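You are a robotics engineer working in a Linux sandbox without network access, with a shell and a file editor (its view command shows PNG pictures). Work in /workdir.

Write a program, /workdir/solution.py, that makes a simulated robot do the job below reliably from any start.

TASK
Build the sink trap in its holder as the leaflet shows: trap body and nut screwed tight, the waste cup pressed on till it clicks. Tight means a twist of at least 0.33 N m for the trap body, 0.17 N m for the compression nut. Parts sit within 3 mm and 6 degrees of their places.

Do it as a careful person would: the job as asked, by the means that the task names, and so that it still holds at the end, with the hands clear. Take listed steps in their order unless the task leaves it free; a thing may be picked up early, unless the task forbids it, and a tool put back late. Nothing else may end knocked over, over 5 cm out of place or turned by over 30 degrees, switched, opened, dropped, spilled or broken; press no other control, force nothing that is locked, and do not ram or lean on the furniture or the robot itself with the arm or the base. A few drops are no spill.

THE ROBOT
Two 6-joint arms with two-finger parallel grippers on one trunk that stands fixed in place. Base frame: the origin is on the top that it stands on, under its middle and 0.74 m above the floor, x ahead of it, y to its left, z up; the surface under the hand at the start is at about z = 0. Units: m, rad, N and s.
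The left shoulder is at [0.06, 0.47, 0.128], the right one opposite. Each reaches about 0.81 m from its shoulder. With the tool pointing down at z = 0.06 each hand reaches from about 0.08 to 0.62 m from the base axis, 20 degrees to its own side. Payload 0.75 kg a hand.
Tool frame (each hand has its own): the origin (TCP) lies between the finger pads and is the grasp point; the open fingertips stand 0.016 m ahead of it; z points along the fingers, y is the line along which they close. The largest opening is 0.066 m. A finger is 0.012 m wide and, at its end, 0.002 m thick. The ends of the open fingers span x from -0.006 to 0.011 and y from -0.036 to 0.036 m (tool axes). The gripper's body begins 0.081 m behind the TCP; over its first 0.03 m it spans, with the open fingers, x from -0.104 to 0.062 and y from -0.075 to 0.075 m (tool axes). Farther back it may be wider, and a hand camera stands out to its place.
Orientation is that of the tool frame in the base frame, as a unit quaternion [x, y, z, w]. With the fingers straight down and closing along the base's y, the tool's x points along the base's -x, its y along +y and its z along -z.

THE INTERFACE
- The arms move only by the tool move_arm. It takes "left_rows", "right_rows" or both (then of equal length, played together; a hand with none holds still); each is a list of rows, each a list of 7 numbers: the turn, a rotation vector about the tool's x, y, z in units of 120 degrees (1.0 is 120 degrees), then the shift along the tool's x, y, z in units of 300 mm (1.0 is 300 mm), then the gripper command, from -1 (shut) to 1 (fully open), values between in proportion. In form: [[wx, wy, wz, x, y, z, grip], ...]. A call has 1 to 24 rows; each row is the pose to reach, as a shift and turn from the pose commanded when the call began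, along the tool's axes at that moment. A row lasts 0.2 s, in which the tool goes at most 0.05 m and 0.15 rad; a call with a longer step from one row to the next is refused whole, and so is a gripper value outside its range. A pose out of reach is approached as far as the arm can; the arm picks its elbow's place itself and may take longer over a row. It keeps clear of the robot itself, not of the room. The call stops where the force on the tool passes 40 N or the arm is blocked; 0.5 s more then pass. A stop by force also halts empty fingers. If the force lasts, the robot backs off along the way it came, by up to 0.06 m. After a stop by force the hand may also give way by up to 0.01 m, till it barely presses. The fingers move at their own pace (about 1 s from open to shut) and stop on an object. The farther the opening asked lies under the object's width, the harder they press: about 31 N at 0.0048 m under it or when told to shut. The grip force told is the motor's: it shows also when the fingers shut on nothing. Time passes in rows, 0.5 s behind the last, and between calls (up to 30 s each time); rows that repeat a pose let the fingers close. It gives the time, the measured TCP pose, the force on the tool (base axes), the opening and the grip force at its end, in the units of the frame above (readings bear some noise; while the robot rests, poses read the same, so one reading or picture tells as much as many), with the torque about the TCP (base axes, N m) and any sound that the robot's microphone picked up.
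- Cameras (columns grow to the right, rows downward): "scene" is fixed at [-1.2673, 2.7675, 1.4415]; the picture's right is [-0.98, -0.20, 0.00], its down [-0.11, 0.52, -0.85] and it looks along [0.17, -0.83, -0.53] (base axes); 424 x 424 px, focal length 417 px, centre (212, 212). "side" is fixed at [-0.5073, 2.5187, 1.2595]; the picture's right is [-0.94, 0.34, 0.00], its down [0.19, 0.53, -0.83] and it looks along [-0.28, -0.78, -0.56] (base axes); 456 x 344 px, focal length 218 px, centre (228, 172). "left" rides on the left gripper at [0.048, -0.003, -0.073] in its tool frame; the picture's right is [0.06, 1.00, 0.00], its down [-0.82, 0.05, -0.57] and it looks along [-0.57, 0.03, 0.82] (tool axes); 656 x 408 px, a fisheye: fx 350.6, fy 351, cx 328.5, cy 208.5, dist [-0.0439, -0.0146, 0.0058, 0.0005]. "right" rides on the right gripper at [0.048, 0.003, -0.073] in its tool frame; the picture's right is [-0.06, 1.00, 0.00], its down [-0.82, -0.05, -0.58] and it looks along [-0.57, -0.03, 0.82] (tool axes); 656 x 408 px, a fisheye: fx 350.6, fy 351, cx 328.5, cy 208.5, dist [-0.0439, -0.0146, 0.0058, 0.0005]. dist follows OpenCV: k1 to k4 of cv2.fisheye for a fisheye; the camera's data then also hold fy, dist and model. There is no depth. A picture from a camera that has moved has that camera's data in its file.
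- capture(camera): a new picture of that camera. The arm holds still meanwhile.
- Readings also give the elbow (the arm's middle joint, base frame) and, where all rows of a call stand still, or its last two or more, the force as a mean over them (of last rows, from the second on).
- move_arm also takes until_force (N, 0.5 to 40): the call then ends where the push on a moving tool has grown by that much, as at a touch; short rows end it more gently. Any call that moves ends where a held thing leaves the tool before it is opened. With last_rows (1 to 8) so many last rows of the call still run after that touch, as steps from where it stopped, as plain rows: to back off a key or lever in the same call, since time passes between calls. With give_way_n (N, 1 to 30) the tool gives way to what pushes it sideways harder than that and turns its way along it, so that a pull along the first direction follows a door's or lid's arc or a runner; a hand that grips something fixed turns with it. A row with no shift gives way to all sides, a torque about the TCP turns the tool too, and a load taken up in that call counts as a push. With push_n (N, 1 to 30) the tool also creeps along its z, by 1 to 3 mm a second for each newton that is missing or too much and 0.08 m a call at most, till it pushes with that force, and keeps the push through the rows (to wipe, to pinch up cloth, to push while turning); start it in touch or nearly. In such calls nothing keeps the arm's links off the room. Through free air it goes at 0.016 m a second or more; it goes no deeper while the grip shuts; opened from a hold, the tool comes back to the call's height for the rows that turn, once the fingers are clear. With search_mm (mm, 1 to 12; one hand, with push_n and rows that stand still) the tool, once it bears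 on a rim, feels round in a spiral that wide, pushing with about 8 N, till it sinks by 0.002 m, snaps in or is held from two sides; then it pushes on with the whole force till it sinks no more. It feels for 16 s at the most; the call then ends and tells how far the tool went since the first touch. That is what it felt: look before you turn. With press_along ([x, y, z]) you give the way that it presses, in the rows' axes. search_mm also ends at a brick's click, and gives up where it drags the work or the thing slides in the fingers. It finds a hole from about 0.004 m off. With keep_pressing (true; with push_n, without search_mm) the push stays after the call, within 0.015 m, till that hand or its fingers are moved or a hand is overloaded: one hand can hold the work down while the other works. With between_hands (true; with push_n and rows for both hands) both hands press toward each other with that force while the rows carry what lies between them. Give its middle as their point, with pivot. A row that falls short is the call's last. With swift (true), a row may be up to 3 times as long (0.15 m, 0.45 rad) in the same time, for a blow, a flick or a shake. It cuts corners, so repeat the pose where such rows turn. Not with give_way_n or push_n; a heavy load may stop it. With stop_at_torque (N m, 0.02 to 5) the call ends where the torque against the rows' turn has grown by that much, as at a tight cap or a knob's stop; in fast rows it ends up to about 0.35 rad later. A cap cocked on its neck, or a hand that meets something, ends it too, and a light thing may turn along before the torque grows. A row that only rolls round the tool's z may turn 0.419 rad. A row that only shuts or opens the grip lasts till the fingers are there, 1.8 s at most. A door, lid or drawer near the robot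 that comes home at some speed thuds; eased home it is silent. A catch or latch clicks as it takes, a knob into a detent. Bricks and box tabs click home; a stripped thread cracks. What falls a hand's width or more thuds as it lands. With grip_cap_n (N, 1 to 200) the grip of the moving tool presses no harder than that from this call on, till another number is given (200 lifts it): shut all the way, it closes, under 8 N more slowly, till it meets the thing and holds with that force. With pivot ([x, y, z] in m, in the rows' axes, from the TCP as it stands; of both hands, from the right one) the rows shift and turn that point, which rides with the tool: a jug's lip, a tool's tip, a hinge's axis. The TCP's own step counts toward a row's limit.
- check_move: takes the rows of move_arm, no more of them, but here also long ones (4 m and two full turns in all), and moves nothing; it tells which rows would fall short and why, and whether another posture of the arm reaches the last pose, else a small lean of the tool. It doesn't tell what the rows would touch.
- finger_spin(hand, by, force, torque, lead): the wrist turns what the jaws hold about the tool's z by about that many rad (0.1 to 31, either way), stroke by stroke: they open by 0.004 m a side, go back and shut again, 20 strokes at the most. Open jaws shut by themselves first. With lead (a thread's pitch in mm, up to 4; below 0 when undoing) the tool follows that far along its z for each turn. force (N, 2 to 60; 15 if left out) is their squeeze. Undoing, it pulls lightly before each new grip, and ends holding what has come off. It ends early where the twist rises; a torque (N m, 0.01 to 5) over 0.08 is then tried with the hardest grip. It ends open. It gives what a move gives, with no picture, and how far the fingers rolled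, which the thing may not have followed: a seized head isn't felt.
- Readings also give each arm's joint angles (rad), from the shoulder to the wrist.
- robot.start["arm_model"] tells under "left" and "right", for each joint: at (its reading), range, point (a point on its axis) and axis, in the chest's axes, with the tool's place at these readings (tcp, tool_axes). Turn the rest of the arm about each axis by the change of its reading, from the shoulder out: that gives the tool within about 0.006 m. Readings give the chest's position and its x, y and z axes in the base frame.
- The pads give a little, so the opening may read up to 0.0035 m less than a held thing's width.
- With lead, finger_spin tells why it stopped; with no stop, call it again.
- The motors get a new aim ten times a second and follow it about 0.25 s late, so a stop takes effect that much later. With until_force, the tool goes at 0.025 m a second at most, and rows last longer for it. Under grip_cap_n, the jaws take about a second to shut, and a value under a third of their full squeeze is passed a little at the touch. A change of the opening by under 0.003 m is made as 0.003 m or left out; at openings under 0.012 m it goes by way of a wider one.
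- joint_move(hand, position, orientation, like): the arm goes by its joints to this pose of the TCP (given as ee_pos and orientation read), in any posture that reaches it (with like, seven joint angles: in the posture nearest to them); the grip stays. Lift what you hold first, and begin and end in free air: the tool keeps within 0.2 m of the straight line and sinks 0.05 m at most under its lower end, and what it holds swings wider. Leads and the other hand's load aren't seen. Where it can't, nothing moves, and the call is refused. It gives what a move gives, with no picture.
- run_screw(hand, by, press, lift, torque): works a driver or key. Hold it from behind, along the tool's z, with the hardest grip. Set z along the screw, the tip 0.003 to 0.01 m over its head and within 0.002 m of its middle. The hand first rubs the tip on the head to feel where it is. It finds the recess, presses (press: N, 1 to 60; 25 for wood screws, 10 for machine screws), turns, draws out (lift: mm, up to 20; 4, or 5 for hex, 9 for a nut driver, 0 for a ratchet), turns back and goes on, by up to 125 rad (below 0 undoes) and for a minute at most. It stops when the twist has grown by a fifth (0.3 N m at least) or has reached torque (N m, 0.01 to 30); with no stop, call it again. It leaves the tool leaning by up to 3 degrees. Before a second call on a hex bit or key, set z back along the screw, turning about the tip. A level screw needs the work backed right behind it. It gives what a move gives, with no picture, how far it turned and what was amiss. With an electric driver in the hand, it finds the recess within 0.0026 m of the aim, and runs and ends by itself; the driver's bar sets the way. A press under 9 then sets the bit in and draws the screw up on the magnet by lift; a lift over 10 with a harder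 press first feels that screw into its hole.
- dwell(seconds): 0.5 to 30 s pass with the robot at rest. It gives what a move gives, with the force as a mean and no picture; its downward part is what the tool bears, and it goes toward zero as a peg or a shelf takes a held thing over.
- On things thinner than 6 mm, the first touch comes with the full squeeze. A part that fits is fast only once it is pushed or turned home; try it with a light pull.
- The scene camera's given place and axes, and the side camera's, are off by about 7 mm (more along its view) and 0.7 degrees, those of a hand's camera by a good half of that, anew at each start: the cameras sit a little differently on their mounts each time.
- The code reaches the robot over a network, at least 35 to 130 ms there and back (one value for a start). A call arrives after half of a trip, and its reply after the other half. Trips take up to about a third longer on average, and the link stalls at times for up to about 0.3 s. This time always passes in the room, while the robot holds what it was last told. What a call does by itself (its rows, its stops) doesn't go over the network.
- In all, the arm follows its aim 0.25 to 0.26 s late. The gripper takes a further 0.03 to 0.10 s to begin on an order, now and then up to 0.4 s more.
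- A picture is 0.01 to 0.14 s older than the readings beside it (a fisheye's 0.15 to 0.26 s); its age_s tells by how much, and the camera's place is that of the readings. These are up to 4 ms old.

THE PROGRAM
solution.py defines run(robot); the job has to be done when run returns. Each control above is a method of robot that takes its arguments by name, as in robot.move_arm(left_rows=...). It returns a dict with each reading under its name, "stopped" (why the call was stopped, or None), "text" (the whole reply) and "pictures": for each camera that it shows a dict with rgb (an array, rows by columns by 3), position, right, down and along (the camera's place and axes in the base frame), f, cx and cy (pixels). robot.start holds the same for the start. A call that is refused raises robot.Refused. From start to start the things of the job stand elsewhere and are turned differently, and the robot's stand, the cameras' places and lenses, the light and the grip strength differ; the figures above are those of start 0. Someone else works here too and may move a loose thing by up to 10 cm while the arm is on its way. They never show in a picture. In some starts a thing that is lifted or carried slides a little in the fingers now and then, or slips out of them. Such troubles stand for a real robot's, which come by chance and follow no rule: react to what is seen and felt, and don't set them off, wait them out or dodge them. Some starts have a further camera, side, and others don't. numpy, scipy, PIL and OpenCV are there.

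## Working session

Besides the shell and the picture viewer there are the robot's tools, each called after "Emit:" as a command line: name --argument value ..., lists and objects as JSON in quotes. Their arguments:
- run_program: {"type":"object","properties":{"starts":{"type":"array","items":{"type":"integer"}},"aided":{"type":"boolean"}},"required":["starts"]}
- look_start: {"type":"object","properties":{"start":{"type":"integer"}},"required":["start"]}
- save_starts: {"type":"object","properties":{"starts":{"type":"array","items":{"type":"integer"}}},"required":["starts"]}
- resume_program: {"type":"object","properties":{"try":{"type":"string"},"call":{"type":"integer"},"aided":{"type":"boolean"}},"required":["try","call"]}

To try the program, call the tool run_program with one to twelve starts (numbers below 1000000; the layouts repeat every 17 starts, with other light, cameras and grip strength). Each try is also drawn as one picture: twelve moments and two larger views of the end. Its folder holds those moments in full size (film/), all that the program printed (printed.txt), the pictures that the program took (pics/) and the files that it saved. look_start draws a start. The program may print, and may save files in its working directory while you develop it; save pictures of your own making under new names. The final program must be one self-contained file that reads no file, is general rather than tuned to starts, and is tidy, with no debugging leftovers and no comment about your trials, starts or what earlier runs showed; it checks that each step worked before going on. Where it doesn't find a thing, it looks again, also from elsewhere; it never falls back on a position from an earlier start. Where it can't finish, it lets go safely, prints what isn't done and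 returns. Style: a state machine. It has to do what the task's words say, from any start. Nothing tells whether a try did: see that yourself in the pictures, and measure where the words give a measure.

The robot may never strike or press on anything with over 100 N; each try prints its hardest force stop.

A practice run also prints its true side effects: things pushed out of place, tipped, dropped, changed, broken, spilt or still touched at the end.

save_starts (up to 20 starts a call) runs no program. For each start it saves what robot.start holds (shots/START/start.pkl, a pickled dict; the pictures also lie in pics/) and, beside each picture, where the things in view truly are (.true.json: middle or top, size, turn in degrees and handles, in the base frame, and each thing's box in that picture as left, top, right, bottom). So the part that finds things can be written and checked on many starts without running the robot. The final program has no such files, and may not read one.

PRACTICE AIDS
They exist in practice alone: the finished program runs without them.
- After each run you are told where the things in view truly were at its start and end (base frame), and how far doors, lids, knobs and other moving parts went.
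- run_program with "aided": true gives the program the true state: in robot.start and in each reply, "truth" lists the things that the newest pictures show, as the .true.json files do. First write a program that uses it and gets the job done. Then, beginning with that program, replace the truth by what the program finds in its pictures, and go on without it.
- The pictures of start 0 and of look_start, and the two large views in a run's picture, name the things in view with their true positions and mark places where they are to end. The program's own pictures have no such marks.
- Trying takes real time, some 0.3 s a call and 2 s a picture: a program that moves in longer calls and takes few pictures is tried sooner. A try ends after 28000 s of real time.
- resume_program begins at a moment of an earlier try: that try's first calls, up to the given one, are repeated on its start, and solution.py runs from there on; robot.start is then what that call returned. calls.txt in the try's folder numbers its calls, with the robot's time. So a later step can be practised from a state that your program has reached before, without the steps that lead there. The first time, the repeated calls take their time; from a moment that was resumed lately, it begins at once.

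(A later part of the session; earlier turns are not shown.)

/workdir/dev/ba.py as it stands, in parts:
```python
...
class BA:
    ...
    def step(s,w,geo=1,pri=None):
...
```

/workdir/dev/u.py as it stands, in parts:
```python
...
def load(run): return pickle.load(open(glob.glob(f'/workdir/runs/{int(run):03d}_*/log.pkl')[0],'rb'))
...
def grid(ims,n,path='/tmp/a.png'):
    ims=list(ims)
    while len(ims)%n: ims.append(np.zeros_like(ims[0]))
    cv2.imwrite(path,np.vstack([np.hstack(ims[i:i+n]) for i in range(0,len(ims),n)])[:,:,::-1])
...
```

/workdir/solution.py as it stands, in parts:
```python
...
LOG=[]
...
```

```bash
cd /workdir; mkdir -p src; cat > src/00_head.py <<'E'
"""Builds the sink trap in its holder, part by part, in the leaflet's order.

The hands' readings are off by several degrees, so the robot first calibrates
both arms on the things in front of it.  Each part then passes through the
states of `Builder`: it is found, gripped, measured in the hand, set in its
place, screwed or pressed home, and checked in a new picture.

Lengths are in m and angles in rad, except in the tables of shapes (mm).
"""
from dataclasses import dataclass

import cv2
import numpy as np
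from scipy.spatial.transform import Rotation

MM = 0.001
DEG = np.pi / 180
UP = np.array([0.0, 0.0, 1.0])


class Setback(Exception):
    """A step did not work; the state machine decides how to go on."""


# ---------------------------------------------------------------- geometry

def turn(vector):
    return cv2.Rodrigues(np.asarray(vector, float))[0]


def turn_vector(matrix):
    return Rotation.from_matrix(matrix).as_rotvec()


def about_z(angle):
    return turn([0, 0, angle])


def about_y(angle):
    return turn([0, angle, 0])


def wrap(angle, period=2 * np.pi):
    return (angle + period / 2) % period - period / 2


def norm(vectors):
    return np.linalg.norm(vectors, axis=-1)


def unit(vectors):
    return vectors / (norm(vectors)[..., None] + 1e-12)


def heading(vector):
    return np.arctan2(vector[1], vector[0])


class Pose:
    """A frame with origin p and axes R (as columns)."""

    def __init__(self, p=(0, 0, 0), R=None):
        self.p = np.array(p, float)
        self.R = np.eye(3) if R is None else R

    def __mul__(self, other):
        return Pose(self.p + self.R @ other.p, self.R @ other.R)

    def inverse(self):
        return Pose(-self.p @ self.R, self.R.T)

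    def outward(self, points):
        return points @ self.R.T + self.p

    def inward(self, points):
        return (points - self.p) @ self.R

    def shifted(self, shift):
        return Pose(self.p + shift, self.R)

    def raised(self, height):
        return self.shifted(height * UP)

    def nudged(self, twist):
        """Shifted by twist[:3] and turned about its origin by twist[3:]."""
        return Pose(self.p + twist[:3], turn(twist[3:]) @ self.R)

    def twist_from(self, other):
        return np.r_[self.p - other.p, turn_vector(self.R @ other.R.T)]

    def swung(self, angle, centre):
        """Turned about the vertical through centre."""
        R = about_z(angle)
        return Pose(centre + R @ (self.p - centre), R @ self.R)

    @property
    def yaw(self):
        return heading(self.R[:, 0])

    @property
    def tilt(self):
        return np.arccos(np.clip(self.R[2, 2], -1, 1))


def hand_axes(yaw, lean):
    """Fingers down, then leaning toward the heading yaw, where the camera looks too."""
    return about_z(yaw) @ about_y(np.pi - lean)

E
cat > src/10_arm.py <<'E'

# -------------------------------------------------------------------- arms

UPPER_ARM = np.array([0.0595, 0.0, 0.3])
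FOREARM = 0.3
HAND = 0.1998
REACH = 0.601
WIDEST = 0.066
JOINT_LOW = np.array([-2.9, -0.9, 0.25, -2.9, 0.25, -2.95])
JOINT_HIGH = np.array([2.9, 1.19, 3.0, 2.9, 2.15, 2.95])


class Arm:
    """One arm.  Poses going in and out are true ones; `errors` links them to the readings.

    errors holds the joints' zeros, the twist of the arm's foot and that of the camera's mount.
    """

    SPREAD = np.r_[np.array([1.5, 1, 1, 3, 3, 3]) * DEG, [9 * MM] * 3, [0.3 * DEG] * 3,
                   [5 * MM] * 3, [0.6 * DEG] * 3]

    def __init__(self, robot, name):
        self.robot = robot
        self.name = name
        model = robot.start["arm_model"][name]
        self.shoulder = np.add(model["point"][1], robot.start["chest position"])
        self.sense = np.sign(model["axis"][0][2])
        self.side = np.sign(self.shoulder[1])
        self.errors = np.zeros(18)
        self.reply = robot.start
        self.command = self.reading
        self.opening = WIDEST
        picture = robot.start["pictures"][name]
        axes = np.c_[picture["right"], picture["down"], picture["along"]]
        self.given_mount = self.reading.inverse() * Pose(picture["position"], turn(turn_vector(axes)))

    def read(self, what):
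        return np.array(self.reply[f"{self.name}_{what}"], float)

    @property
    def reading(self):
        return Pose(self.read("ee_pos"), Rotation.from_quat(self.read("orientation")).as_matrix())

    @property
    def joints(self):
        return np.delete(self.read("joint angles"), 2)

    @property
    def gap(self):
        return float(self.read("finger_gap"))

    @property
    def pose(self):
        return self.true_pose(self.reading, self.joints, self.errors)

    @property
    def mount(self):
        return self.given_mount.nudged(self.errors[12:])

    def forward(self, q):
        upper = about_z(self.sense * q[0]) @ about_y(q[1])
        fore = upper @ about_y(q[2])
        hand = fore @ about_z(self.sense * q[3]) @ about_y(q[4]) @ about_z(self.sense * q[5])
        return Pose(self.shoulder + upper @ UPPER_ARM + FOREARM * fore[:, 2] + HAND * hand[:, 2], hand)

    def backward(self, pose):
        """Joint angles for a pose; the arm is stretched toward one that is too far."""
        wrist = pose.p - HAND * pose.R[:, 2] - self.shoulder
        upper, crank = norm(UPPER_ARM), np.arctan2(UPPER_ARM[0], UPPER_ARM[2])
        cosine = (wrist @ wrist - upper ** 2 - FOREARM ** 2) / (2 * upper * FOREARM)
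        bend = np.arccos(np.clip(cosine, -1, 0.99))
        lift = (np.arctan2(norm(wrist[:2]), wrist[2]) - crank
                - np.arctan2(FOREARM * np.sin(bend), upper + FOREARM * np.cos(bend)))
        rest = (about_z(heading(wrist)) @ about_y(lift + bend + crank)).T @ pose.R
        return np.array([self.sense * heading(wrist), lift, bend + crank,
                         self.sense * heading(rest[:, 2]), np.arccos(np.clip(rest[2, 2], -1, 1)),
                         self.sense * np.arctan2(rest[2, 1], -rest[2, 0])])

    def foot(self, errors):
        return Pose(self.shoulder).nudged(errors[6:12]) * Pose(-self.shoulder)

    def true_pose(self, reading, joints, errors):
        slip = self.forward(joints + errors[:6]).twist_from(self.forward(joints))
        return self.foot(errors) * reading.nudged(slip)

    def joints_for(self, pose):
        return self.backward(self.foot(self.errors).inverse() * pose) - self.errors[:6]

    def reading_for(self, pose):
        return self.forward(self.joints_for(pose))

    def bearing(self, point):
        return heading(point - self.shoulder)

    def reaches(self, pose, spare=0.0):
        """Whether the pose is within the joints' ranges with the elbow kept over the arm's foot."""
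        q = self.joints_for(pose)
        reading = self.forward(q)
        stretch = norm(reading.p - HAND * reading.R[:, 2] - self.shoulder)
        overhang = self.side * UPPER_ARM[2] * np.sin(q[1]) * np.sin(self.sense * q[0])
        return bool(stretch < REACH - spare and overhang < 0.085
                    and np.all(q > JOINT_LOW) and np.all(q < JOINT_HIGH))

    def play(self, commands, **options):
        """Runs commanded poses as rows; returns why the arm stopped, or None."""
        for first in range(0, len(commands), 24):
            batch = commands[first:first + 24]
            steps = [self.command.inverse() * command for command in batch]
            grip = float(np.clip(2 * self.opening / WIDEST - 1, -1, 1))
            rows = [np.r_[turn_vector(step.R) / (120 * DEG), step.p / 0.3, grip].tolist() for step in steps]
            self.reply = self.robot.move_arm(**{f"{self.name}_rows": rows}, **options)
            if self.reply["stopped"]:
                self.command = self.reading
                return self.reply["stopped"]
            self.command = batch[-1]
        return None

    def path(self, start, end, stride=0.035):
        """Poses on an arc round the shoulder, the hand turning the way that its wrist allows."""
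        def split(pose):
            bearing = self.bearing(pose.p)
            yaw = bearing + wrap(heading(pose.R[:, 1]) - np.pi / 2 - bearing)
            radius = norm((pose.p - self.shoulder)[:2])
            return np.array([bearing, radius, pose.p[2], yaw]), about_z(-yaw) @ pose.R

        (first, lean), (last, last_lean) = split(start), split(end)
        change, tip = last - first, turn_vector(last_lean @ lean.T)
        length = norm(change[:3] * [max(first[1], last[1]), 1, 1])
        count = int(max(length / stride, (abs(change[3]) + norm(tip)) / 0.14)) + 1
        poses = []
        for share in np.arange(1, count + 1) / count:
            bearing, radius, height, yaw = first + share * change
            place = np.r_[self.shoulder[:2] + radius * about_z(bearing)[:2, 0], height]
            poses.append(Pose(place, about_z(yaw) @ turn(share * tip) @ lean))
        return poses

    def go(self, *poses, stride=0.035, rest=0):
        """Moves through free air by way of the poses."""
        commands = [self.command]
        for pose in poses:
            commands += self.path(commands[-1], self.reading_for(pose), stride)
        stopped = self.play(commands[1:] + commands[-1:] * rest)
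        if stopped:
            raise Setback(stopped)

    def aimed_at(self, point, distance, yaw, lean):
        """The pose from which the camera has the point in the middle of its picture."""
        axes, mount = hand_axes(yaw, lean), self.mount
        return Pose(point - axes @ (mount.p + distance * mount.R[:, 2]), axes)

E
cat > dev/survey_run.py <<'E'
import pickle
WIDE=[(0.27,0.28,0,-15),(0.30,0.40,-60,-15),(0.30,0.24,70,-20),(0.24,0.24,100,-15),(0.28,0.25,-90,0),(0.22,0.10,-20,-10)]
def run(robot):
    T={t['name']:t for t in robot.start['truth']}
    arms=[Arm(robot,h) for h in('left','right')]; LOG=[]
    def snap(a,tag):
        r=robot.capture(camera=a.name); LOG.append((tag,a.name,{k:v for k,v in a.reply.items() if k not in('truth',)},r['pictures'][a.name],r['truth']))
    def wide(a,i):
        x,y,yaw,lean=WIDE[i]; return Pose([x,y*a.side,.2],hand_axes(yaw*DEG*a.side,lean*DEG))
    for a in arms: a.go(wide(a,0))
    for a in arms:
        for i in range(len(WIDE)):
            if not a.reaches(wide(a,i)): print('no',i); continue
            a.go(wide(a,i),rest=2); snap(a,'wide')
        c=np.array(T['trap holder']['centre'])+[0,0,.02]; b=a.bearing(c)
        for dy,lean,dist in ((-50,0,.2),(0,25,.27),(50,0,.2),(0,-15,.17)):
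            for l in range(lean,50,5):
                p=a.aimed_at(c,dist,b+dy*DEG,l*DEG); p.p[2]=max(p.p[2],.12)
                if a.reaches(p,.005): a.go(p,rest=2); snap(a,'near'); break
            else: print('no near')
        a.go(wide(a,0))
    pickle.dump((robot.start,LOG),open('log.pkl','wb'))
E
cat src/00_head.py src/10_arm.py dev/survey_run.py > solution.py
```

```text
(no output)
```

Emit:
run_program --starts '[1,2,4,6]' --aided true

```text
start 1: the program ran to its end; ended at 72 s after 46 calls; force stops 0; side effects: none; picture: runs/008_start1/film.png
truly, at the start (base frame, m): trap holder middle [0.288, -0.024, 0.02], turned -105.0 degrees; trap bowl middle [0.337, 0.299, 0.035], turned -89.0 degrees; sediment catcher middle [0.34, 0.179, 0.034], turned -89.0 degrees; bowl seal middle [0.255, 0.177, 0.015], turned -89.0 degrees; inlet pipe middle [0.328, -0.262, 0.041], turned -88.0 degrees; pipe seal middle [0.243, -0.264, 0.016], turned -88.0 degrees; thrust ring middle [0.163, -0.267, 0.015], turned -88.0 degrees; strainer basket middle [0.254, -0.374, 0.02], turned -88.0 degrees; trap body middle [0.205, 0.382, 0.034], turned -59.0 degrees; compression nut middle [0.163, -0.365, 0.018], turned -77.0 degrees; waste cup middle [0.332, -0.372, 0.024], turned -88.0 degrees; sink trap leaflet middle [0.541, 0.075, 0.133], turned -97.0 degrees; grey parts tray middle [0.263, 0.237, 0.008], turned -89.0 degrees; black parts tray middle [0.25, -0.329, 0.008], turned -88.0 degrees; yellow t-shirt middle [0.348, -0.625, 0.036], its own corners (two of the hem, then the upper outer ends) [[0.313, -0.57, 0.006], [0.327, -0.609, 0.006], [0.299, -0.704, 0.009], [0.441, -0.588, 0.005]], the middle of its top edge [0.394, -0.705,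 0.013], 25% lying open
truly, at the end (base frame, m): trap holder middle [0.288, -0.024, 0.02], turned -105.0 degrees; trap bowl middle [0.337, 0.299, 0.035], turned -89.0 degrees; sediment catcher middle [0.34, 0.179, 0.034], turned -89.0 degrees; bowl seal middle [0.255, 0.177, 0.015], turned -89.0 degrees; inlet pipe middle [0.328, -0.262, 0.041], turned -88.0 degrees; pipe seal middle [0.243, -0.264, 0.016], turned -88.0 degrees; thrust ring middle [0.163, -0.267, 0.015], turned -88.0 degrees; strainer basket middle [0.254, -0.374, 0.02], turned -88.0 degrees; trap body middle [0.205, 0.382, 0.034], turned -59.0 degrees; compression nut middle [0.163, -0.365, 0.018], turned -77.0 degrees; waste cup middle [0.332, -0.372, 0.024], turned -88.0 degrees; grey parts tray middle [0.263, 0.237, 0.008], turned -89.0 degrees; black parts tray middle [0.25, -0.329, 0.008], turned -88.0 degrees; sink trap leaflet middle [0.541, 0.075, 0.133], turned -97.0 degrees; yellow t-shirt middle [0.348, -0.625, 0.036], its own corners (two of the hem, then the upper outer ends) [[0.313, -0.57, 0.006], [0.327, -0.609, 0.006], [0.299, -0.704, 0.009], [0.441, -0.588, 0.005]], the middle of its top edge [0.394, -0.705, 0.013], 25% lying open; washing basket middle [0.36, -0.618, 0.038], turned -180.0 degrees

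start 2: the program ran to its end; ended at 74 s after 46 calls; force stops 0; side effects: none; picture: runs/008_start2/film.png
truly, at the start (base frame, m): trap holder middle [0.412, 0.071, 0.02], turned 140.0 degrees; trap bowl middle [0.43, 0.395, 0.035], turned -90.0 degrees; sediment catcher middle [0.43, 0.275, 0.034], turned -90.0 degrees; bowl seal middle [0.345, 0.275, 0.015], turned -90.0 degrees; inlet pipe middle [0.453, -0.15, 0.041], turned -96.0 degrees; pipe seal middle [0.368, -0.141, 0.016], turned -96.0 degrees; thrust ring middle [0.289, -0.132, 0.015], turned -96.0 degrees; strainer basket middle [0.364, -0.251, 0.02], turned -96.0 degrees; trap body middle [0.327, 0.405, 0.038], turned -131.0 degrees; compression nut middle [0.26, -0.261, 0.018], turned 118.0 degrees; waste cup middle [0.441, -0.259, 0.024], turned -96.0 degrees; black parts tray middle [0.366, -0.206, 0.008], turned -96.0 degrees; grey parts tray middle [0.355, 0.335, 0.008], turned -90.0 degrees; sink trap leaflet middle [0.649, 0.003, 0.133], turned -91.0 degrees
truly, at the end (base frame, m): trap holder middle [0.412, 0.071, 0.02], turned 140.0 degrees; trap bowl middle [0.43, 0.395, 0.035], turned -90.0 degrees; sediment catcher middle [0.43, 0.275, 0.034], turned -90.0 degrees; bowl seal middle [0.345, 0.275, 0.015], turned -90.0 degrees; inlet pipe middle [0.453, -0.15, 0.041], turned -96.0 degrees; thrust ring middle [0.289, -0.132, 0.015], turned -96.0 degrees; strainer basket middle [0.364, -0.251, 0.02], turned -96.0 degrees; trap body middle [0.327, 0.405, 0.038], turned -131.0 degrees; compression nut middle [0.26, -0.261, 0.018], turned 118.0 degrees; waste cup middle [0.441, -0.259, 0.024], turned -96.0 degrees; grey parts tray middle [0.355, 0.335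, 0.008], turned -90.0 degrees; black parts tray middle [0.366, -0.206, 0.008], turned -96.0 degrees; yellow t-shirt middle [0.448, -0.526, 0.036], its own corners (two of the hem, then the upper outer ends) [[0.412, -0.47, 0.006], [0.427, -0.509, 0.006], [0.398, -0.604, 0.009], [0.541, -0.488, 0.005]], the middle of its top edge [0.493, -0.605, 0.013], 25% lying open; washing basket middle [0.46, -0.518, 0.038], turned 180.0 degrees

start 4: the program ran to its end; ended at 75 s after 46 calls; force stops 0; side effects: none; picture: runs/008_start4/film.png
truly, at the start (base frame, m): trap holder middle [0.263, 0.003, 0.02], turned -36.0 degrees; trap bowl middle [0.397, 0.334, 0.035], turned -85.0 degrees; sediment catcher middle [0.407, 0.215, 0.034], turned -85.0 degrees; bowl seal middle [0.322, 0.207, 0.015], turned -85.0 degrees; inlet pipe middle [0.395, -0.205, 0.041], turned -87.0 degrees; pipe seal middle [0.311, -0.209, 0.016], turned -87.0 degrees; thrust ring middle [0.231, -0.213, 0.015], turned -87.0 degrees; strainer basket middle [0.323, -0.318, 0.02], turned -87.0 degrees; trap body middle [0.29, 0.444, 0.034], turned -29.0 degrees; compression nut middle [0.123, -0.327, 0.014], turned -67.0 degrees; waste cup middle [0.401, -0.314, 0.024], turned -87.0 degrees; grey parts tray middle [0.327, 0.268, 0.008], turned -85.0 degrees; black parts tray middle [0.319, -0.273, 0.008], turned -87.0 degrees; sink trap leaflet middle [0.582, -0.002, 0.133], turned -90.0 degrees
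truly, at the end (base frame, m): trap holder middle [0.263, 0.003, 0.02], turned -36.0 degrees; trap bowl middle [0.397, 0.334, 0.035], turned -85.0 degrees; sediment catcher middle [0.407, 0.215, 0.034], turned -85.0 degrees; bowl seal middle [0.322, 0.207, 0.015], turned -85.0 degrees; inlet pipe middle [0.395, -0.205, 0.041], turned -87.0 degrees; pipe seal middle [0.311, -0.209, 0.016], turned -87.0 degrees; thrust ring middle [0.231, -0.213, 0.015], turned -87.0 degrees; strainer basket middle [0.323, -0.318, 0.02], turned -87.0 degrees; trap body middle [0.29, 0.444, 0.034], turned -29.0 degrees; compression nut middle [0.123, -0.327, 0.014], turned -67.0 degrees; waste cup middle [0.401, -0.314, 0.024], turned -87.0 degrees; black parts tray middle [0.319, -0.273, 0.008], turned -87.0 degrees; grey parts tray middle [0.327, 0.268, 0.008], turned -85.0 degrees; yellow t-shirt middle [0.398, -0.575, 0.036], its own corners (two of the hem, then the upper outer ends) [[0.363, -0.519, 0.006], [0.377, -0.559, 0.006], [0.348, -0.654, 0.009], [0.491, -0.538, 0.005]], the middle of its top edge [0.444, -0.655, 0.013], 25% lying open; washing basket middle [0.41, -0.568, 0.038], turned -180.0 degrees; sink trap leaflet middle [0.582, -0.002, 0.133], turned -90.0 degrees
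truly, parts that move: mailer front wall turns from 90 (shut) to 0 (open) degrees: 0 at the start, 0 to 0 on the way, 0 at the end

start 6: the program ran to its end; ended at 73 s after 44 calls; force stops 0; side effects: none; picture: runs/008_start6/film.png
truly, at the start (base frame, m): trap holder middle [0.259, 0.074, 0.02], turned -24.0 degrees; trap bowl middle [0.37, 0.404, 0.035], turned -89.0 degrees; sediment catcher middle [0.371, 0.284, 0.034], turned -89.0 degrees; bowl seal middle [0.286, 0.283, 0.015], turned -89.0 degrees; inlet pipe middle [0.391, -0.147, 0.041], turned -84.0 degrees; pipe seal middle [0.306, -0.156, 0.016], turned -84.0 degrees; thrust ring middle [0.226, -0.164, 0.015], turned -84.0 degrees; strainer basket middle [0.324, -0.265, 0.02], turned -84.0 degrees; trap body middle [0.22, 0.411, 0.038], turned 18.0 degrees; compression nut middle [0.101, -0.311, 0.014], turned 93.0 degrees; waste cup middle [0.402, -0.257, 0.024], turned -84.0 degrees; black parts tray middle [0.318, -0.22, 0.008], turned -84.0 degrees; grey parts tray middle [0.296, 0.343, 0.008], turned -89.0 degrees; sink trap leaflet middle [0.597, 0.119, 0.133], turned -95.0 degrees
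truly, at the end (base frame, m): trap holder middle [0.259, 0.074, 0.02], turned -24.0 degrees; trap bowl middle [0.37, 0.404, 0.035], turned -89.0 degrees; sediment catcher middle [0.371, 0.284, 0.034], turned -89.0 degrees; bowl seal middle [0.286, 0.283, 0.015], turned -89.0 degrees; inlet pipe middle [0.391, -0.147, 0.041], turned -84.0 degrees; pipe seal middle [0.306, -0.156, 0.016], turned -84.0 degrees; thrust ring middle [0.226, -0.164, 0.015], turned -84.0 degrees; strainer basket middle [0.324, -0.265, 0.02], turned -84.0 degrees; trap body middle [0.22, 0.411, 0.038], turned 18.0 degrees; compression nut middle [0.101, -0.311, 0.014], turned 93.0 degrees; waste cup middle [0.402, -0.257, 0.024], turned -84.0 degrees; black parts tray middle [0.318, -0.22, 0.008], turned -84.0 degrees; grey parts tray middle [0.296, 0.343, 0.008], turned -89.0 degrees; yellow t-shirt middle [0.398, -0.525, 0.036], its own corners (two of the hem, then the upper outer ends) [[0.363, -0.469, 0.006], [0.377, -0.509, 0.006], [0.348, -0.604, 0.009], [0.491, -0.488, 0.005]], the middle of its top edge [0.444, -0.605, 0.013], 25% lying open; washing basket middle [0.41, -0.518, 0.038], turned -180.0 degrees; sink trap leaflet middle [0.597, 0.119, 0.133], turned -95.0 degrees
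truly, parts that move: mailer front wall turns from 90 (shut) to 0 (open) degrees: 0 at the start, 0 to 0 on the way, 0 at the end
no near
```

```bash
df -h /workdir | tail -1
```

```text
/dev/vda        252G  1.7G   80G   2% /
```

Emit:
run_program --starts '[20,25,26,27,28,32]' --aided true

```text
start 20: the program ran to its end; ended at 69 s after 44 calls; force stops 0; side effects: none; picture: runs/009_start20/film.png
truly, at the start (base frame, m): trap holder middle [0.193, 0.081, 0.02], turned -179.0 degrees; trap bowl middle [0.353, 0.37, 0.035], turned -95.0 degrees; sediment catcher middle [0.342, 0.251, 0.034], turned -95.0 degrees; bowl seal middle [0.258, 0.258, 0.015], turned -95.0 degrees; inlet pipe middle [0.321, -0.151, 0.041], turned -87.0 degrees; pipe seal middle [0.236, -0.156, 0.016], turned -87.0 degrees; thrust ring middle [0.156, -0.161, 0.015], turned -87.0 degrees; strainer basket middle [0.25, -0.266, 0.02], turned -87.0 degrees; trap body middle [0.223, 0.355, 0.038], turned 69.0 degrees; compression nut middle [0.173, -0.27, 0.018], turned -87.0 degrees; waste cup middle [0.327, -0.261, 0.024], turned -87.0 degrees; sink trap leaflet middle [0.532, 0.103, 0.133], turned -90.0 degrees; grey parts tray middle [0.273, 0.317, 0.008], turned -95.0 degrees; black parts tray middle [0.245, -0.221, 0.008], turned -87.0 degrees
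truly, at the end (base frame, m): trap holder middle [0.193, 0.081, 0.02], turned -179.0 degrees; trap bowl middle [0.353, 0.37, 0.035], turned -95.0 degrees; sediment catcher middle [0.342, 0.251, 0.034], turned -95.0 degrees; bowl seal middle [0.258, 0.258, 0.015], turned -95.0 degrees; inlet pipe middle [0.321, -0.151, 0.041], turned -87.0 degrees; pipe seal middle [0.236, -0.156, 0.016], turned -87.0 degrees; thrust ring middle [0.156, -0.161, 0.015], turned -87.0 degrees; strainer basket middle [0.25, -0.266, 0.02], turned -87.0 degrees; trap body middle [0.223, 0.355, 0.038], turned 69.0 degrees; compression nut middle [0.173, -0.27, 0.018], turned -87.0 degrees; waste cup middle [0.327, -0.261, 0.024], turned -87.0 degrees; grey parts tray middle [0.273, 0.317, 0.008], turned -95.0 degrees; black parts tray middle [0.245, -0.221, 0.008], turned -87.0 degrees; yellow t-shirt middle [0.348, -0.526, 0.036], its own corners (two of the hem, then the upper outer ends) [[0.312, -0.47, 0.006], [0.327, -0.509, 0.006], [0.298, -0.604, 0.009], [0.441, -0.488, 0.005]], the middle of its top edge [0.393, -0.605, 0.013], 25% lying open; washing basket middle [0.36, -0.518, 0.038], turned 180.0 degrees; sink trap leaflet middle [0.532, 0.103, 0.133], turned -90.0 degrees
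no near

start 25: the program ran to its end; ended at 73 s after 46 calls; force stops 0; side effects: none; picture: runs/009_start25/film.png
truly, at the start (base frame, m): trap holder middle [0.354, -0.003, 0.02], turned -171.0 degrees; trap bowl middle [0.411, 0.312, 0.035], turned -93.0 degrees; sediment catcher middle [0.405, 0.192, 0.034], turned -93.0 degrees; bowl seal middle [0.32, 0.197, 0.015], turned -93.0 degrees; inlet pipe middle [0.377, -0.213, 0.041], turned -96.0 degrees; pipe seal middle [0.292, -0.203, 0.016], turned -96.0 degrees; thrust ring middle [0.213, -0.194, 0.015], turned -96.0 degrees; strainer basket middle [0.287, -0.313, 0.02], turned -96.0 degrees; trap body middle [0.279, 0.442, 0.034], turned 172.0 degrees; compression nut middle [0.21, -0.305, 0.018], turned -96.0 degrees; waste cup middle [0.364, -0.322, 0.024], turned -96.0 degrees; black parts tray middle [0.29, -0.268, 0.008], turned -96.0 degrees; grey parts tray middle [0.333, 0.256, 0.008], turned -93.0 degrees; sink trap leaflet middle [0.592, 0.021, 0.133], turned -89.0 degrees
truly, at the end (base frame, m): trap holder middle [0.354, -0.003, 0.02], turned -171.0 degrees; trap bowl middle [0.411, 0.312, 0.035], turned -93.0 degrees; sediment catcher middle [0.405, 0.192, 0.034], turned -93.0 degrees; bowl seal middle [0.32, 0.197, 0.015], turned -93.0 degrees; inlet pipe middle [0.377, -0.213, 0.041], turned -96.0 degrees; pipe seal middle [0.292, -0.203, 0.016], turned -96.0 degrees; thrust ring middle [0.213, -0.194, 0.015], turned -96.0 degrees; strainer basket middle [0.287, -0.313, 0.02], turned -96.0 degrees; trap body middle [0.279, 0.442, 0.034], turned 172.0 degrees; compression nut middle [0.21, -0.305, 0.018], turned -96.0 degrees; waste cup middle [0.364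, -0.322, 0.024], turned -96.0 degrees; black parts tray middle [0.29, -0.268, 0.008], turned -96.0 degrees; grey parts tray middle [0.333, 0.256, 0.008], turned -93.0 degrees; yellow t-shirt middle [0.398, -0.575, 0.036], its own corners (two of the hem, then the upper outer ends) [[0.363, -0.519, 0.006], [0.377, -0.559, 0.006], [0.348, -0.654, 0.009], [0.491, -0.538, 0.005]], the middle of its top edge [0.444, -0.655, 0.013], 25% lying open; washing basket middle [0.41, -0.568, 0.038], turned -180.0 degrees; sink trap leaflet middle [0.592, 0.021, 0.133], turned -89.0 degrees

start 26: the program ran to its end; ended at 72 s after 46 calls; force stops 0; side effects: none; picture: runs/009_start26/film.png
truly, at the start (base frame, m): trap holder middle [0.32, 0.064, 0.02], turned 77.0 degrees; trap bowl middle [0.394, 0.376, 0.035], turned -93.0 degrees; sediment catcher middle [0.388, 0.256, 0.034], turned -93.0 degrees; bowl seal middle [0.303, 0.26, 0.015], turned -93.0 degrees; inlet pipe middle [0.401, -0.134, 0.041], turned -83.0 degrees; pipe seal middle [0.317, -0.144, 0.016], turned -83.0 degrees; thrust ring middle [0.237, -0.153, 0.015], turned -83.0 degrees; strainer basket middle [0.337, -0.252, 0.02], turned -83.0 degrees; trap body middle [0.258, 0.489, 0.034], turned -115.0 degrees; compression nut middle [0.114, -0.243, 0.014], turned -162.0 degrees; waste cup middle [0.414, -0.243, 0.024], turned -83.0 degrees; black parts tray middle [0.33, -0.208, 0.008], turned -83.0 degrees; grey parts tray middle [0.316, 0.319, 0.008], turned -93.0 degrees; sink trap leaflet middle [0.605, 0.055, 0.133], turned -87.0 degrees
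truly, at the end (base frame, m): trap holder middle [0.32, 0.064, 0.02], turned 77.0 degrees; trap bowl middle [0.394, 0.376, 0.035], turned -93.0 degrees; sediment catcher middle [0.388, 0.256, 0.034], turned -93.0 degrees; bowl seal middle [0.303, 0.26, 0.015], turned -93.0 degrees; inlet pipe middle [0.401, -0.134, 0.041], turned -83.0 degrees; pipe seal middle [0.317, -0.144, 0.016], turned -83.0 degrees; thrust ring middle [0.237, -0.153, 0.015], turned -83.0 degrees; strainer basket middle [0.337, -0.252, 0.02], turned -83.0 degrees; trap body middle [0.258, 0.489, 0.034], turned -115.0 degrees; compression nut middle [0.114, -0.243, 0.014], turned -162.0 degrees; waste cup middle [0.414, -0.243, 0.024], turned -83.0 degrees; grey parts tray middle [0.316, 0.319, 0.008], turned -93.0 degrees; black parts tray middle [0.33, -0.208, 0.008], turned -83.0 degrees; yellow t-shirt middle [0.398, -0.526, 0.036], its own corners (two of the hem, then the upper outer ends) [[0.362, -0.47, 0.006], [0.377, -0.509, 0.006], [0.348, -0.604, 0.009], [0.491, -0.488, 0.005]], the middle of its top edge [0.443, -0.605, 0.013], 25% lying open; washing basket middle [0.41, -0.518, 0.038], turned 180.0 degrees; sink trap leaflet middle [0.605, 0.055, 0.133], turned -87.0 degrees

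start 27: the program ran to its end; ended at 73 s after 46 calls; force stops 0; side effects: none; picture: runs/009_start27/film.png
truly, at the start (base frame, m): trap holder middle [0.267, 0.024, 0.02], turned -26.0 degrees; trap bowl middle [0.339, 0.333, 0.035], turned -90.0 degrees; sediment catcher middle [0.339, 0.213, 0.034], turned -90.0 degrees; bowl seal middle [0.254, 0.213, 0.015], turned -90.0 degrees; inlet pipe middle [0.324, -0.198, 0.041], turned -91.0 degrees; pipe seal middle [0.239, -0.198, 0.016], turned -91.0 degrees; strainer basket middle [0.244, -0.308, 0.02], turned -91.0 degrees; trap body middle [0.176, 0.357, 0.038], turned 111.0 degrees; compression nut middle [0.167, -0.307, 0.018], turned -91.0 degrees; waste cup middle [0.322, -0.308, 0.024], turned -91.0 degrees; yellow t-shirt middle [0.348, -0.576, 0.036], its own corners (two of the hem, then the upper outer ends) [[0.312, -0.52, 0.006], [0.327, -0.559, 0.006], [0.298, -0.654, 0.009], [0.441, -0.538, 0.005]], the middle of its top edge [0.393, -0.655, 0.013], 25% lying open; washing basket middle [0.36, -0.568, 0.038], turned 180.0 degrees; grey parts tray middle [0.264, 0.273, 0.008], turned -90.0 degrees; sink trap leaflet middle [0.512, -0.032, 0.133], turned -89.0 degrees; black parts tray middle [0.243, -0.263, 0.008], turned -91.0 degrees
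truly, at the end (base frame, m): trap holder middle [0.267, 0.024, 0.02], turned -26.0 degrees; trap bowl middle [0.339, 0.333, 0.035], turned -90.0 degrees; sediment catcher middle [0.339, 0.213, 0.034], turned -90.0 degrees; bowl seal middle [0.254, 0.213, 0.015], turned -90.0 degrees; inlet pipe middle [0.324, -0.198, 0.041], turned -91.0 degrees; pipe seal middle [0.239, -0.198, 0.016], turned -91.0 degrees; thrust ring middle [0.159, -0.197, 0.015], turned -91.0 degrees; strainer basket middle [0.244, -0.308, 0.02], turned -91.0 degrees; trap body middle [0.176, 0.357, 0.038], turned 111.0 degrees; compression nut middle [0.167, -0.307, 0.018], turned -91.0 degrees; waste cup middle [0.322, -0.308, 0.024], turned -91.0 degrees; grey parts tray middle [0.264, 0.273, 0.008], turned -90.0 degrees; black parts tray middle [0.243, -0.263, 0.008], turned -91.0 degrees; yellow t-shirt middle [0.348, -0.576, 0.036], its own corners (two of the hem, then the upper outer ends) [[0.312, -0.52, 0.006], [0.327, -0.559, 0.006], [0.298, -0.654, 0.009], [0.441, -0.538, 0.005]], the middle of its top edge [0.393, -0.655, 0.013], 25% lying open; washing basket middle [0.36, -0.568, 0.038], turned 180.0 degrees; sink trap leaflet middle [0.512, -0.032, 0.133], turned -89.0 degrees

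start 28: the program ran to its end; ended at 71 s after 44 calls; force stops 0; side effects: none; picture: runs/009_start28/film.png
truly, at the start (base frame, m): trap holder middle [0.194, -0.049, 0.02], turned -80.0 degrees; trap bowl middle [0.34, 0.262, 0.035], turned -92.0 degrees; sediment catcher middle [0.335, 0.143, 0.034], turned -92.0 degrees; bowl seal middle [0.25, 0.146, 0.015], turned -92.0 degrees; inlet pipe middle [0.334, -0.234, 0.041], turned -89.0 degrees; pipe seal middle [0.249, -0.235, 0.016], turned -89.0 degrees; thrust ring middle [0.169, -0.237, 0.015], turned -89.0 degrees; strainer basket middle [0.258, -0.345, 0.02], turned -89.0 degrees; trap body middle [0.184, 0.265, 0.038], turned 23.0 degrees; compression nut middle [0.173, -0.378, 0.018], turned -41.0 degrees; waste cup middle [0.336, -0.344, 0.024], turned -89.0 degrees; grey parts tray middle [0.262, 0.206, 0.008], turned -92.0 degrees; black parts tray middle [0.255, -0.3, 0.008], turned -89.0 degrees; sink trap leaflet middle [0.549, -0.108, 0.133], turned -95.0 degrees; yellow t-shirt middle [0.348, -0.626, 0.036], its own corners (two of the hem, then the upper outer ends) [[0.312, -0.57, 0.006], [0.327, -0.609, 0.006], [0.298, -0.704, 0.009], [0.441, -0.588, 0.005]], the middle of its top edge [0.393, -0.705, 0.013], 25% lying open
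truly, at the end (base frame, m): trap holder middle [0.194, -0.049, 0.02], turned -80.0 degrees; trap bowl middle [0.34, 0.262, 0.035], turned -92.0 degrees; sediment catcher middle [0.335, 0.143, 0.034], turned -92.0 degrees; bowl seal middle [0.25, 0.146, 0.015], turned -92.0 degrees; inlet pipe middle [0.334, -0.234, 0.041], turned -89.0 degrees; pipe seal middle [0.249, -0.235, 0.016], turned -89.0 degrees; thrust ring middle [0.169, -0.237, 0.015], turned -89.0 degrees; strainer basket middle [0.258, -0.345, 0.02], turned -89.0 degrees; trap body middle [0.184, 0.265, 0.038], turned 23.0 degrees; compression nut middle [0.173, -0.378, 0.018], turned -41.0 degrees; waste cup middle [0.336, -0.344, 0.024], turned -89.0 degrees; black parts tray middle [0.255, -0.3, 0.008], turned -89.0 degrees; grey parts tray middle [0.262, 0.206, 0.008], turned -92.0 degrees; sink trap leaflet middle [0.549, -0.108, 0.133], turned -95.0 degrees; yellow t-shirt middle [0.348, -0.626, 0.036], its own corners (two of the hem, then the upper outer ends) [[0.312, -0.57, 0.006], [0.327, -0.609, 0.006], [0.298, -0.704, 0.009], [0.441, -0.588, 0.005]], the middle of its top edge [0.393, -0.705, 0.013], 25% lying open; washing basket middle [0.36, -0.618, 0.038], turned 180.0 degrees
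no near

start 32: the program ran to its end; ended at 71 s after 46 calls; force stops 0; side effects: none; picture: runs/009_start32/film.png
truly, at the start (base frame, m): trap holder middle [0.384, 0.018, 0.02], turned 17.0 degrees; trap bowl middle [0.418, 0.346, 0.035], turned -87.0 degrees; sediment catcher middle [0.424, 0.226, 0.034], turned -87.0 degrees; bowl seal middle [0.339, 0.222, 0.015], turned -87.0 degrees; inlet pipe middle [0.435, -0.2, 0.041], turned -90.0 degrees; pipe seal middle [0.35, -0.2, 0.016], turned -90.0 degrees; thrust ring middle [0.27, -0.2, 0.015], turned -90.0 degrees; strainer basket middle [0.357, -0.31, 0.02], turned -90.0 degrees; trap body middle [0.329, 0.348, 0.038], turned -125.0 degrees; compression nut middle [0.181, -0.355, 0.014], turned 67.0 degrees; waste cup middle [0.435, -0.31, 0.024], turned -90.0 degrees; black parts tray middle [0.355, -0.265, 0.008], turned -90.0 degrees; grey parts tray middle [0.346, 0.282, 0.008], turned -87.0 degrees; sink trap leaflet middle [0.65, -0.034, 0.133], turned -95.0 degrees
truly, at the end (base frame, m): trap holder middle [0.384, 0.018, 0.02], turned 17.0 degrees; trap bowl middle [0.418, 0.346, 0.035], turned -87.0 degrees; sediment catcher middle [0.424, 0.226, 0.034], turned -87.0 degrees; bowl seal middle [0.339, 0.222, 0.015], turned -87.0 degrees; inlet pipe middle [0.435, -0.2, 0.041], turned -90.0 degrees; pipe seal middle [0.35, -0.2, 0.016], turned -90.0 degrees; thrust ring middle [0.27, -0.2, 0.015], turned -90.0 degrees; strainer basket middle [0.357, -0.31, 0.02], turned -90.0 degrees; trap body middle [0.329, 0.348, 0.038], turned -125.0 degrees; compression nut middle [0.181, -0.355, 0.014], turned 67.0 degrees; waste cup middle [0.435, -0.31, 0.024],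 turned -90.0 degrees; grey parts tray middle [0.346, 0.282, 0.008], turned -87.0 degrees; black parts tray middle [0.355, -0.265, 0.008], turned -90.0 degrees; yellow t-shirt middle [0.448, -0.576, 0.036], its own corners (two of the hem, then the upper outer ends) [[0.412, -0.52, 0.006], [0.427, -0.559, 0.006], [0.398, -0.654, 0.009], [0.541, -0.538, 0.005]], the middle of its top edge [0.493, -0.655, 0.013], 25% lying open; washing basket middle [0.46, -0.568, 0.038], turned 180.0 degrees
```

```bash
cd /workdir; python3 -c "
from dev.u import *
st,L=pickle.load(open('runs/009_start27/log.pkl','rb'))
grid([cv2.resize(l[3]['rgb'][::-1,::-1],None,fx=.5,fy=.5,interpolation=cv2.INTER_AREA) for l in L],5)
"
```

```text
(no output)
```

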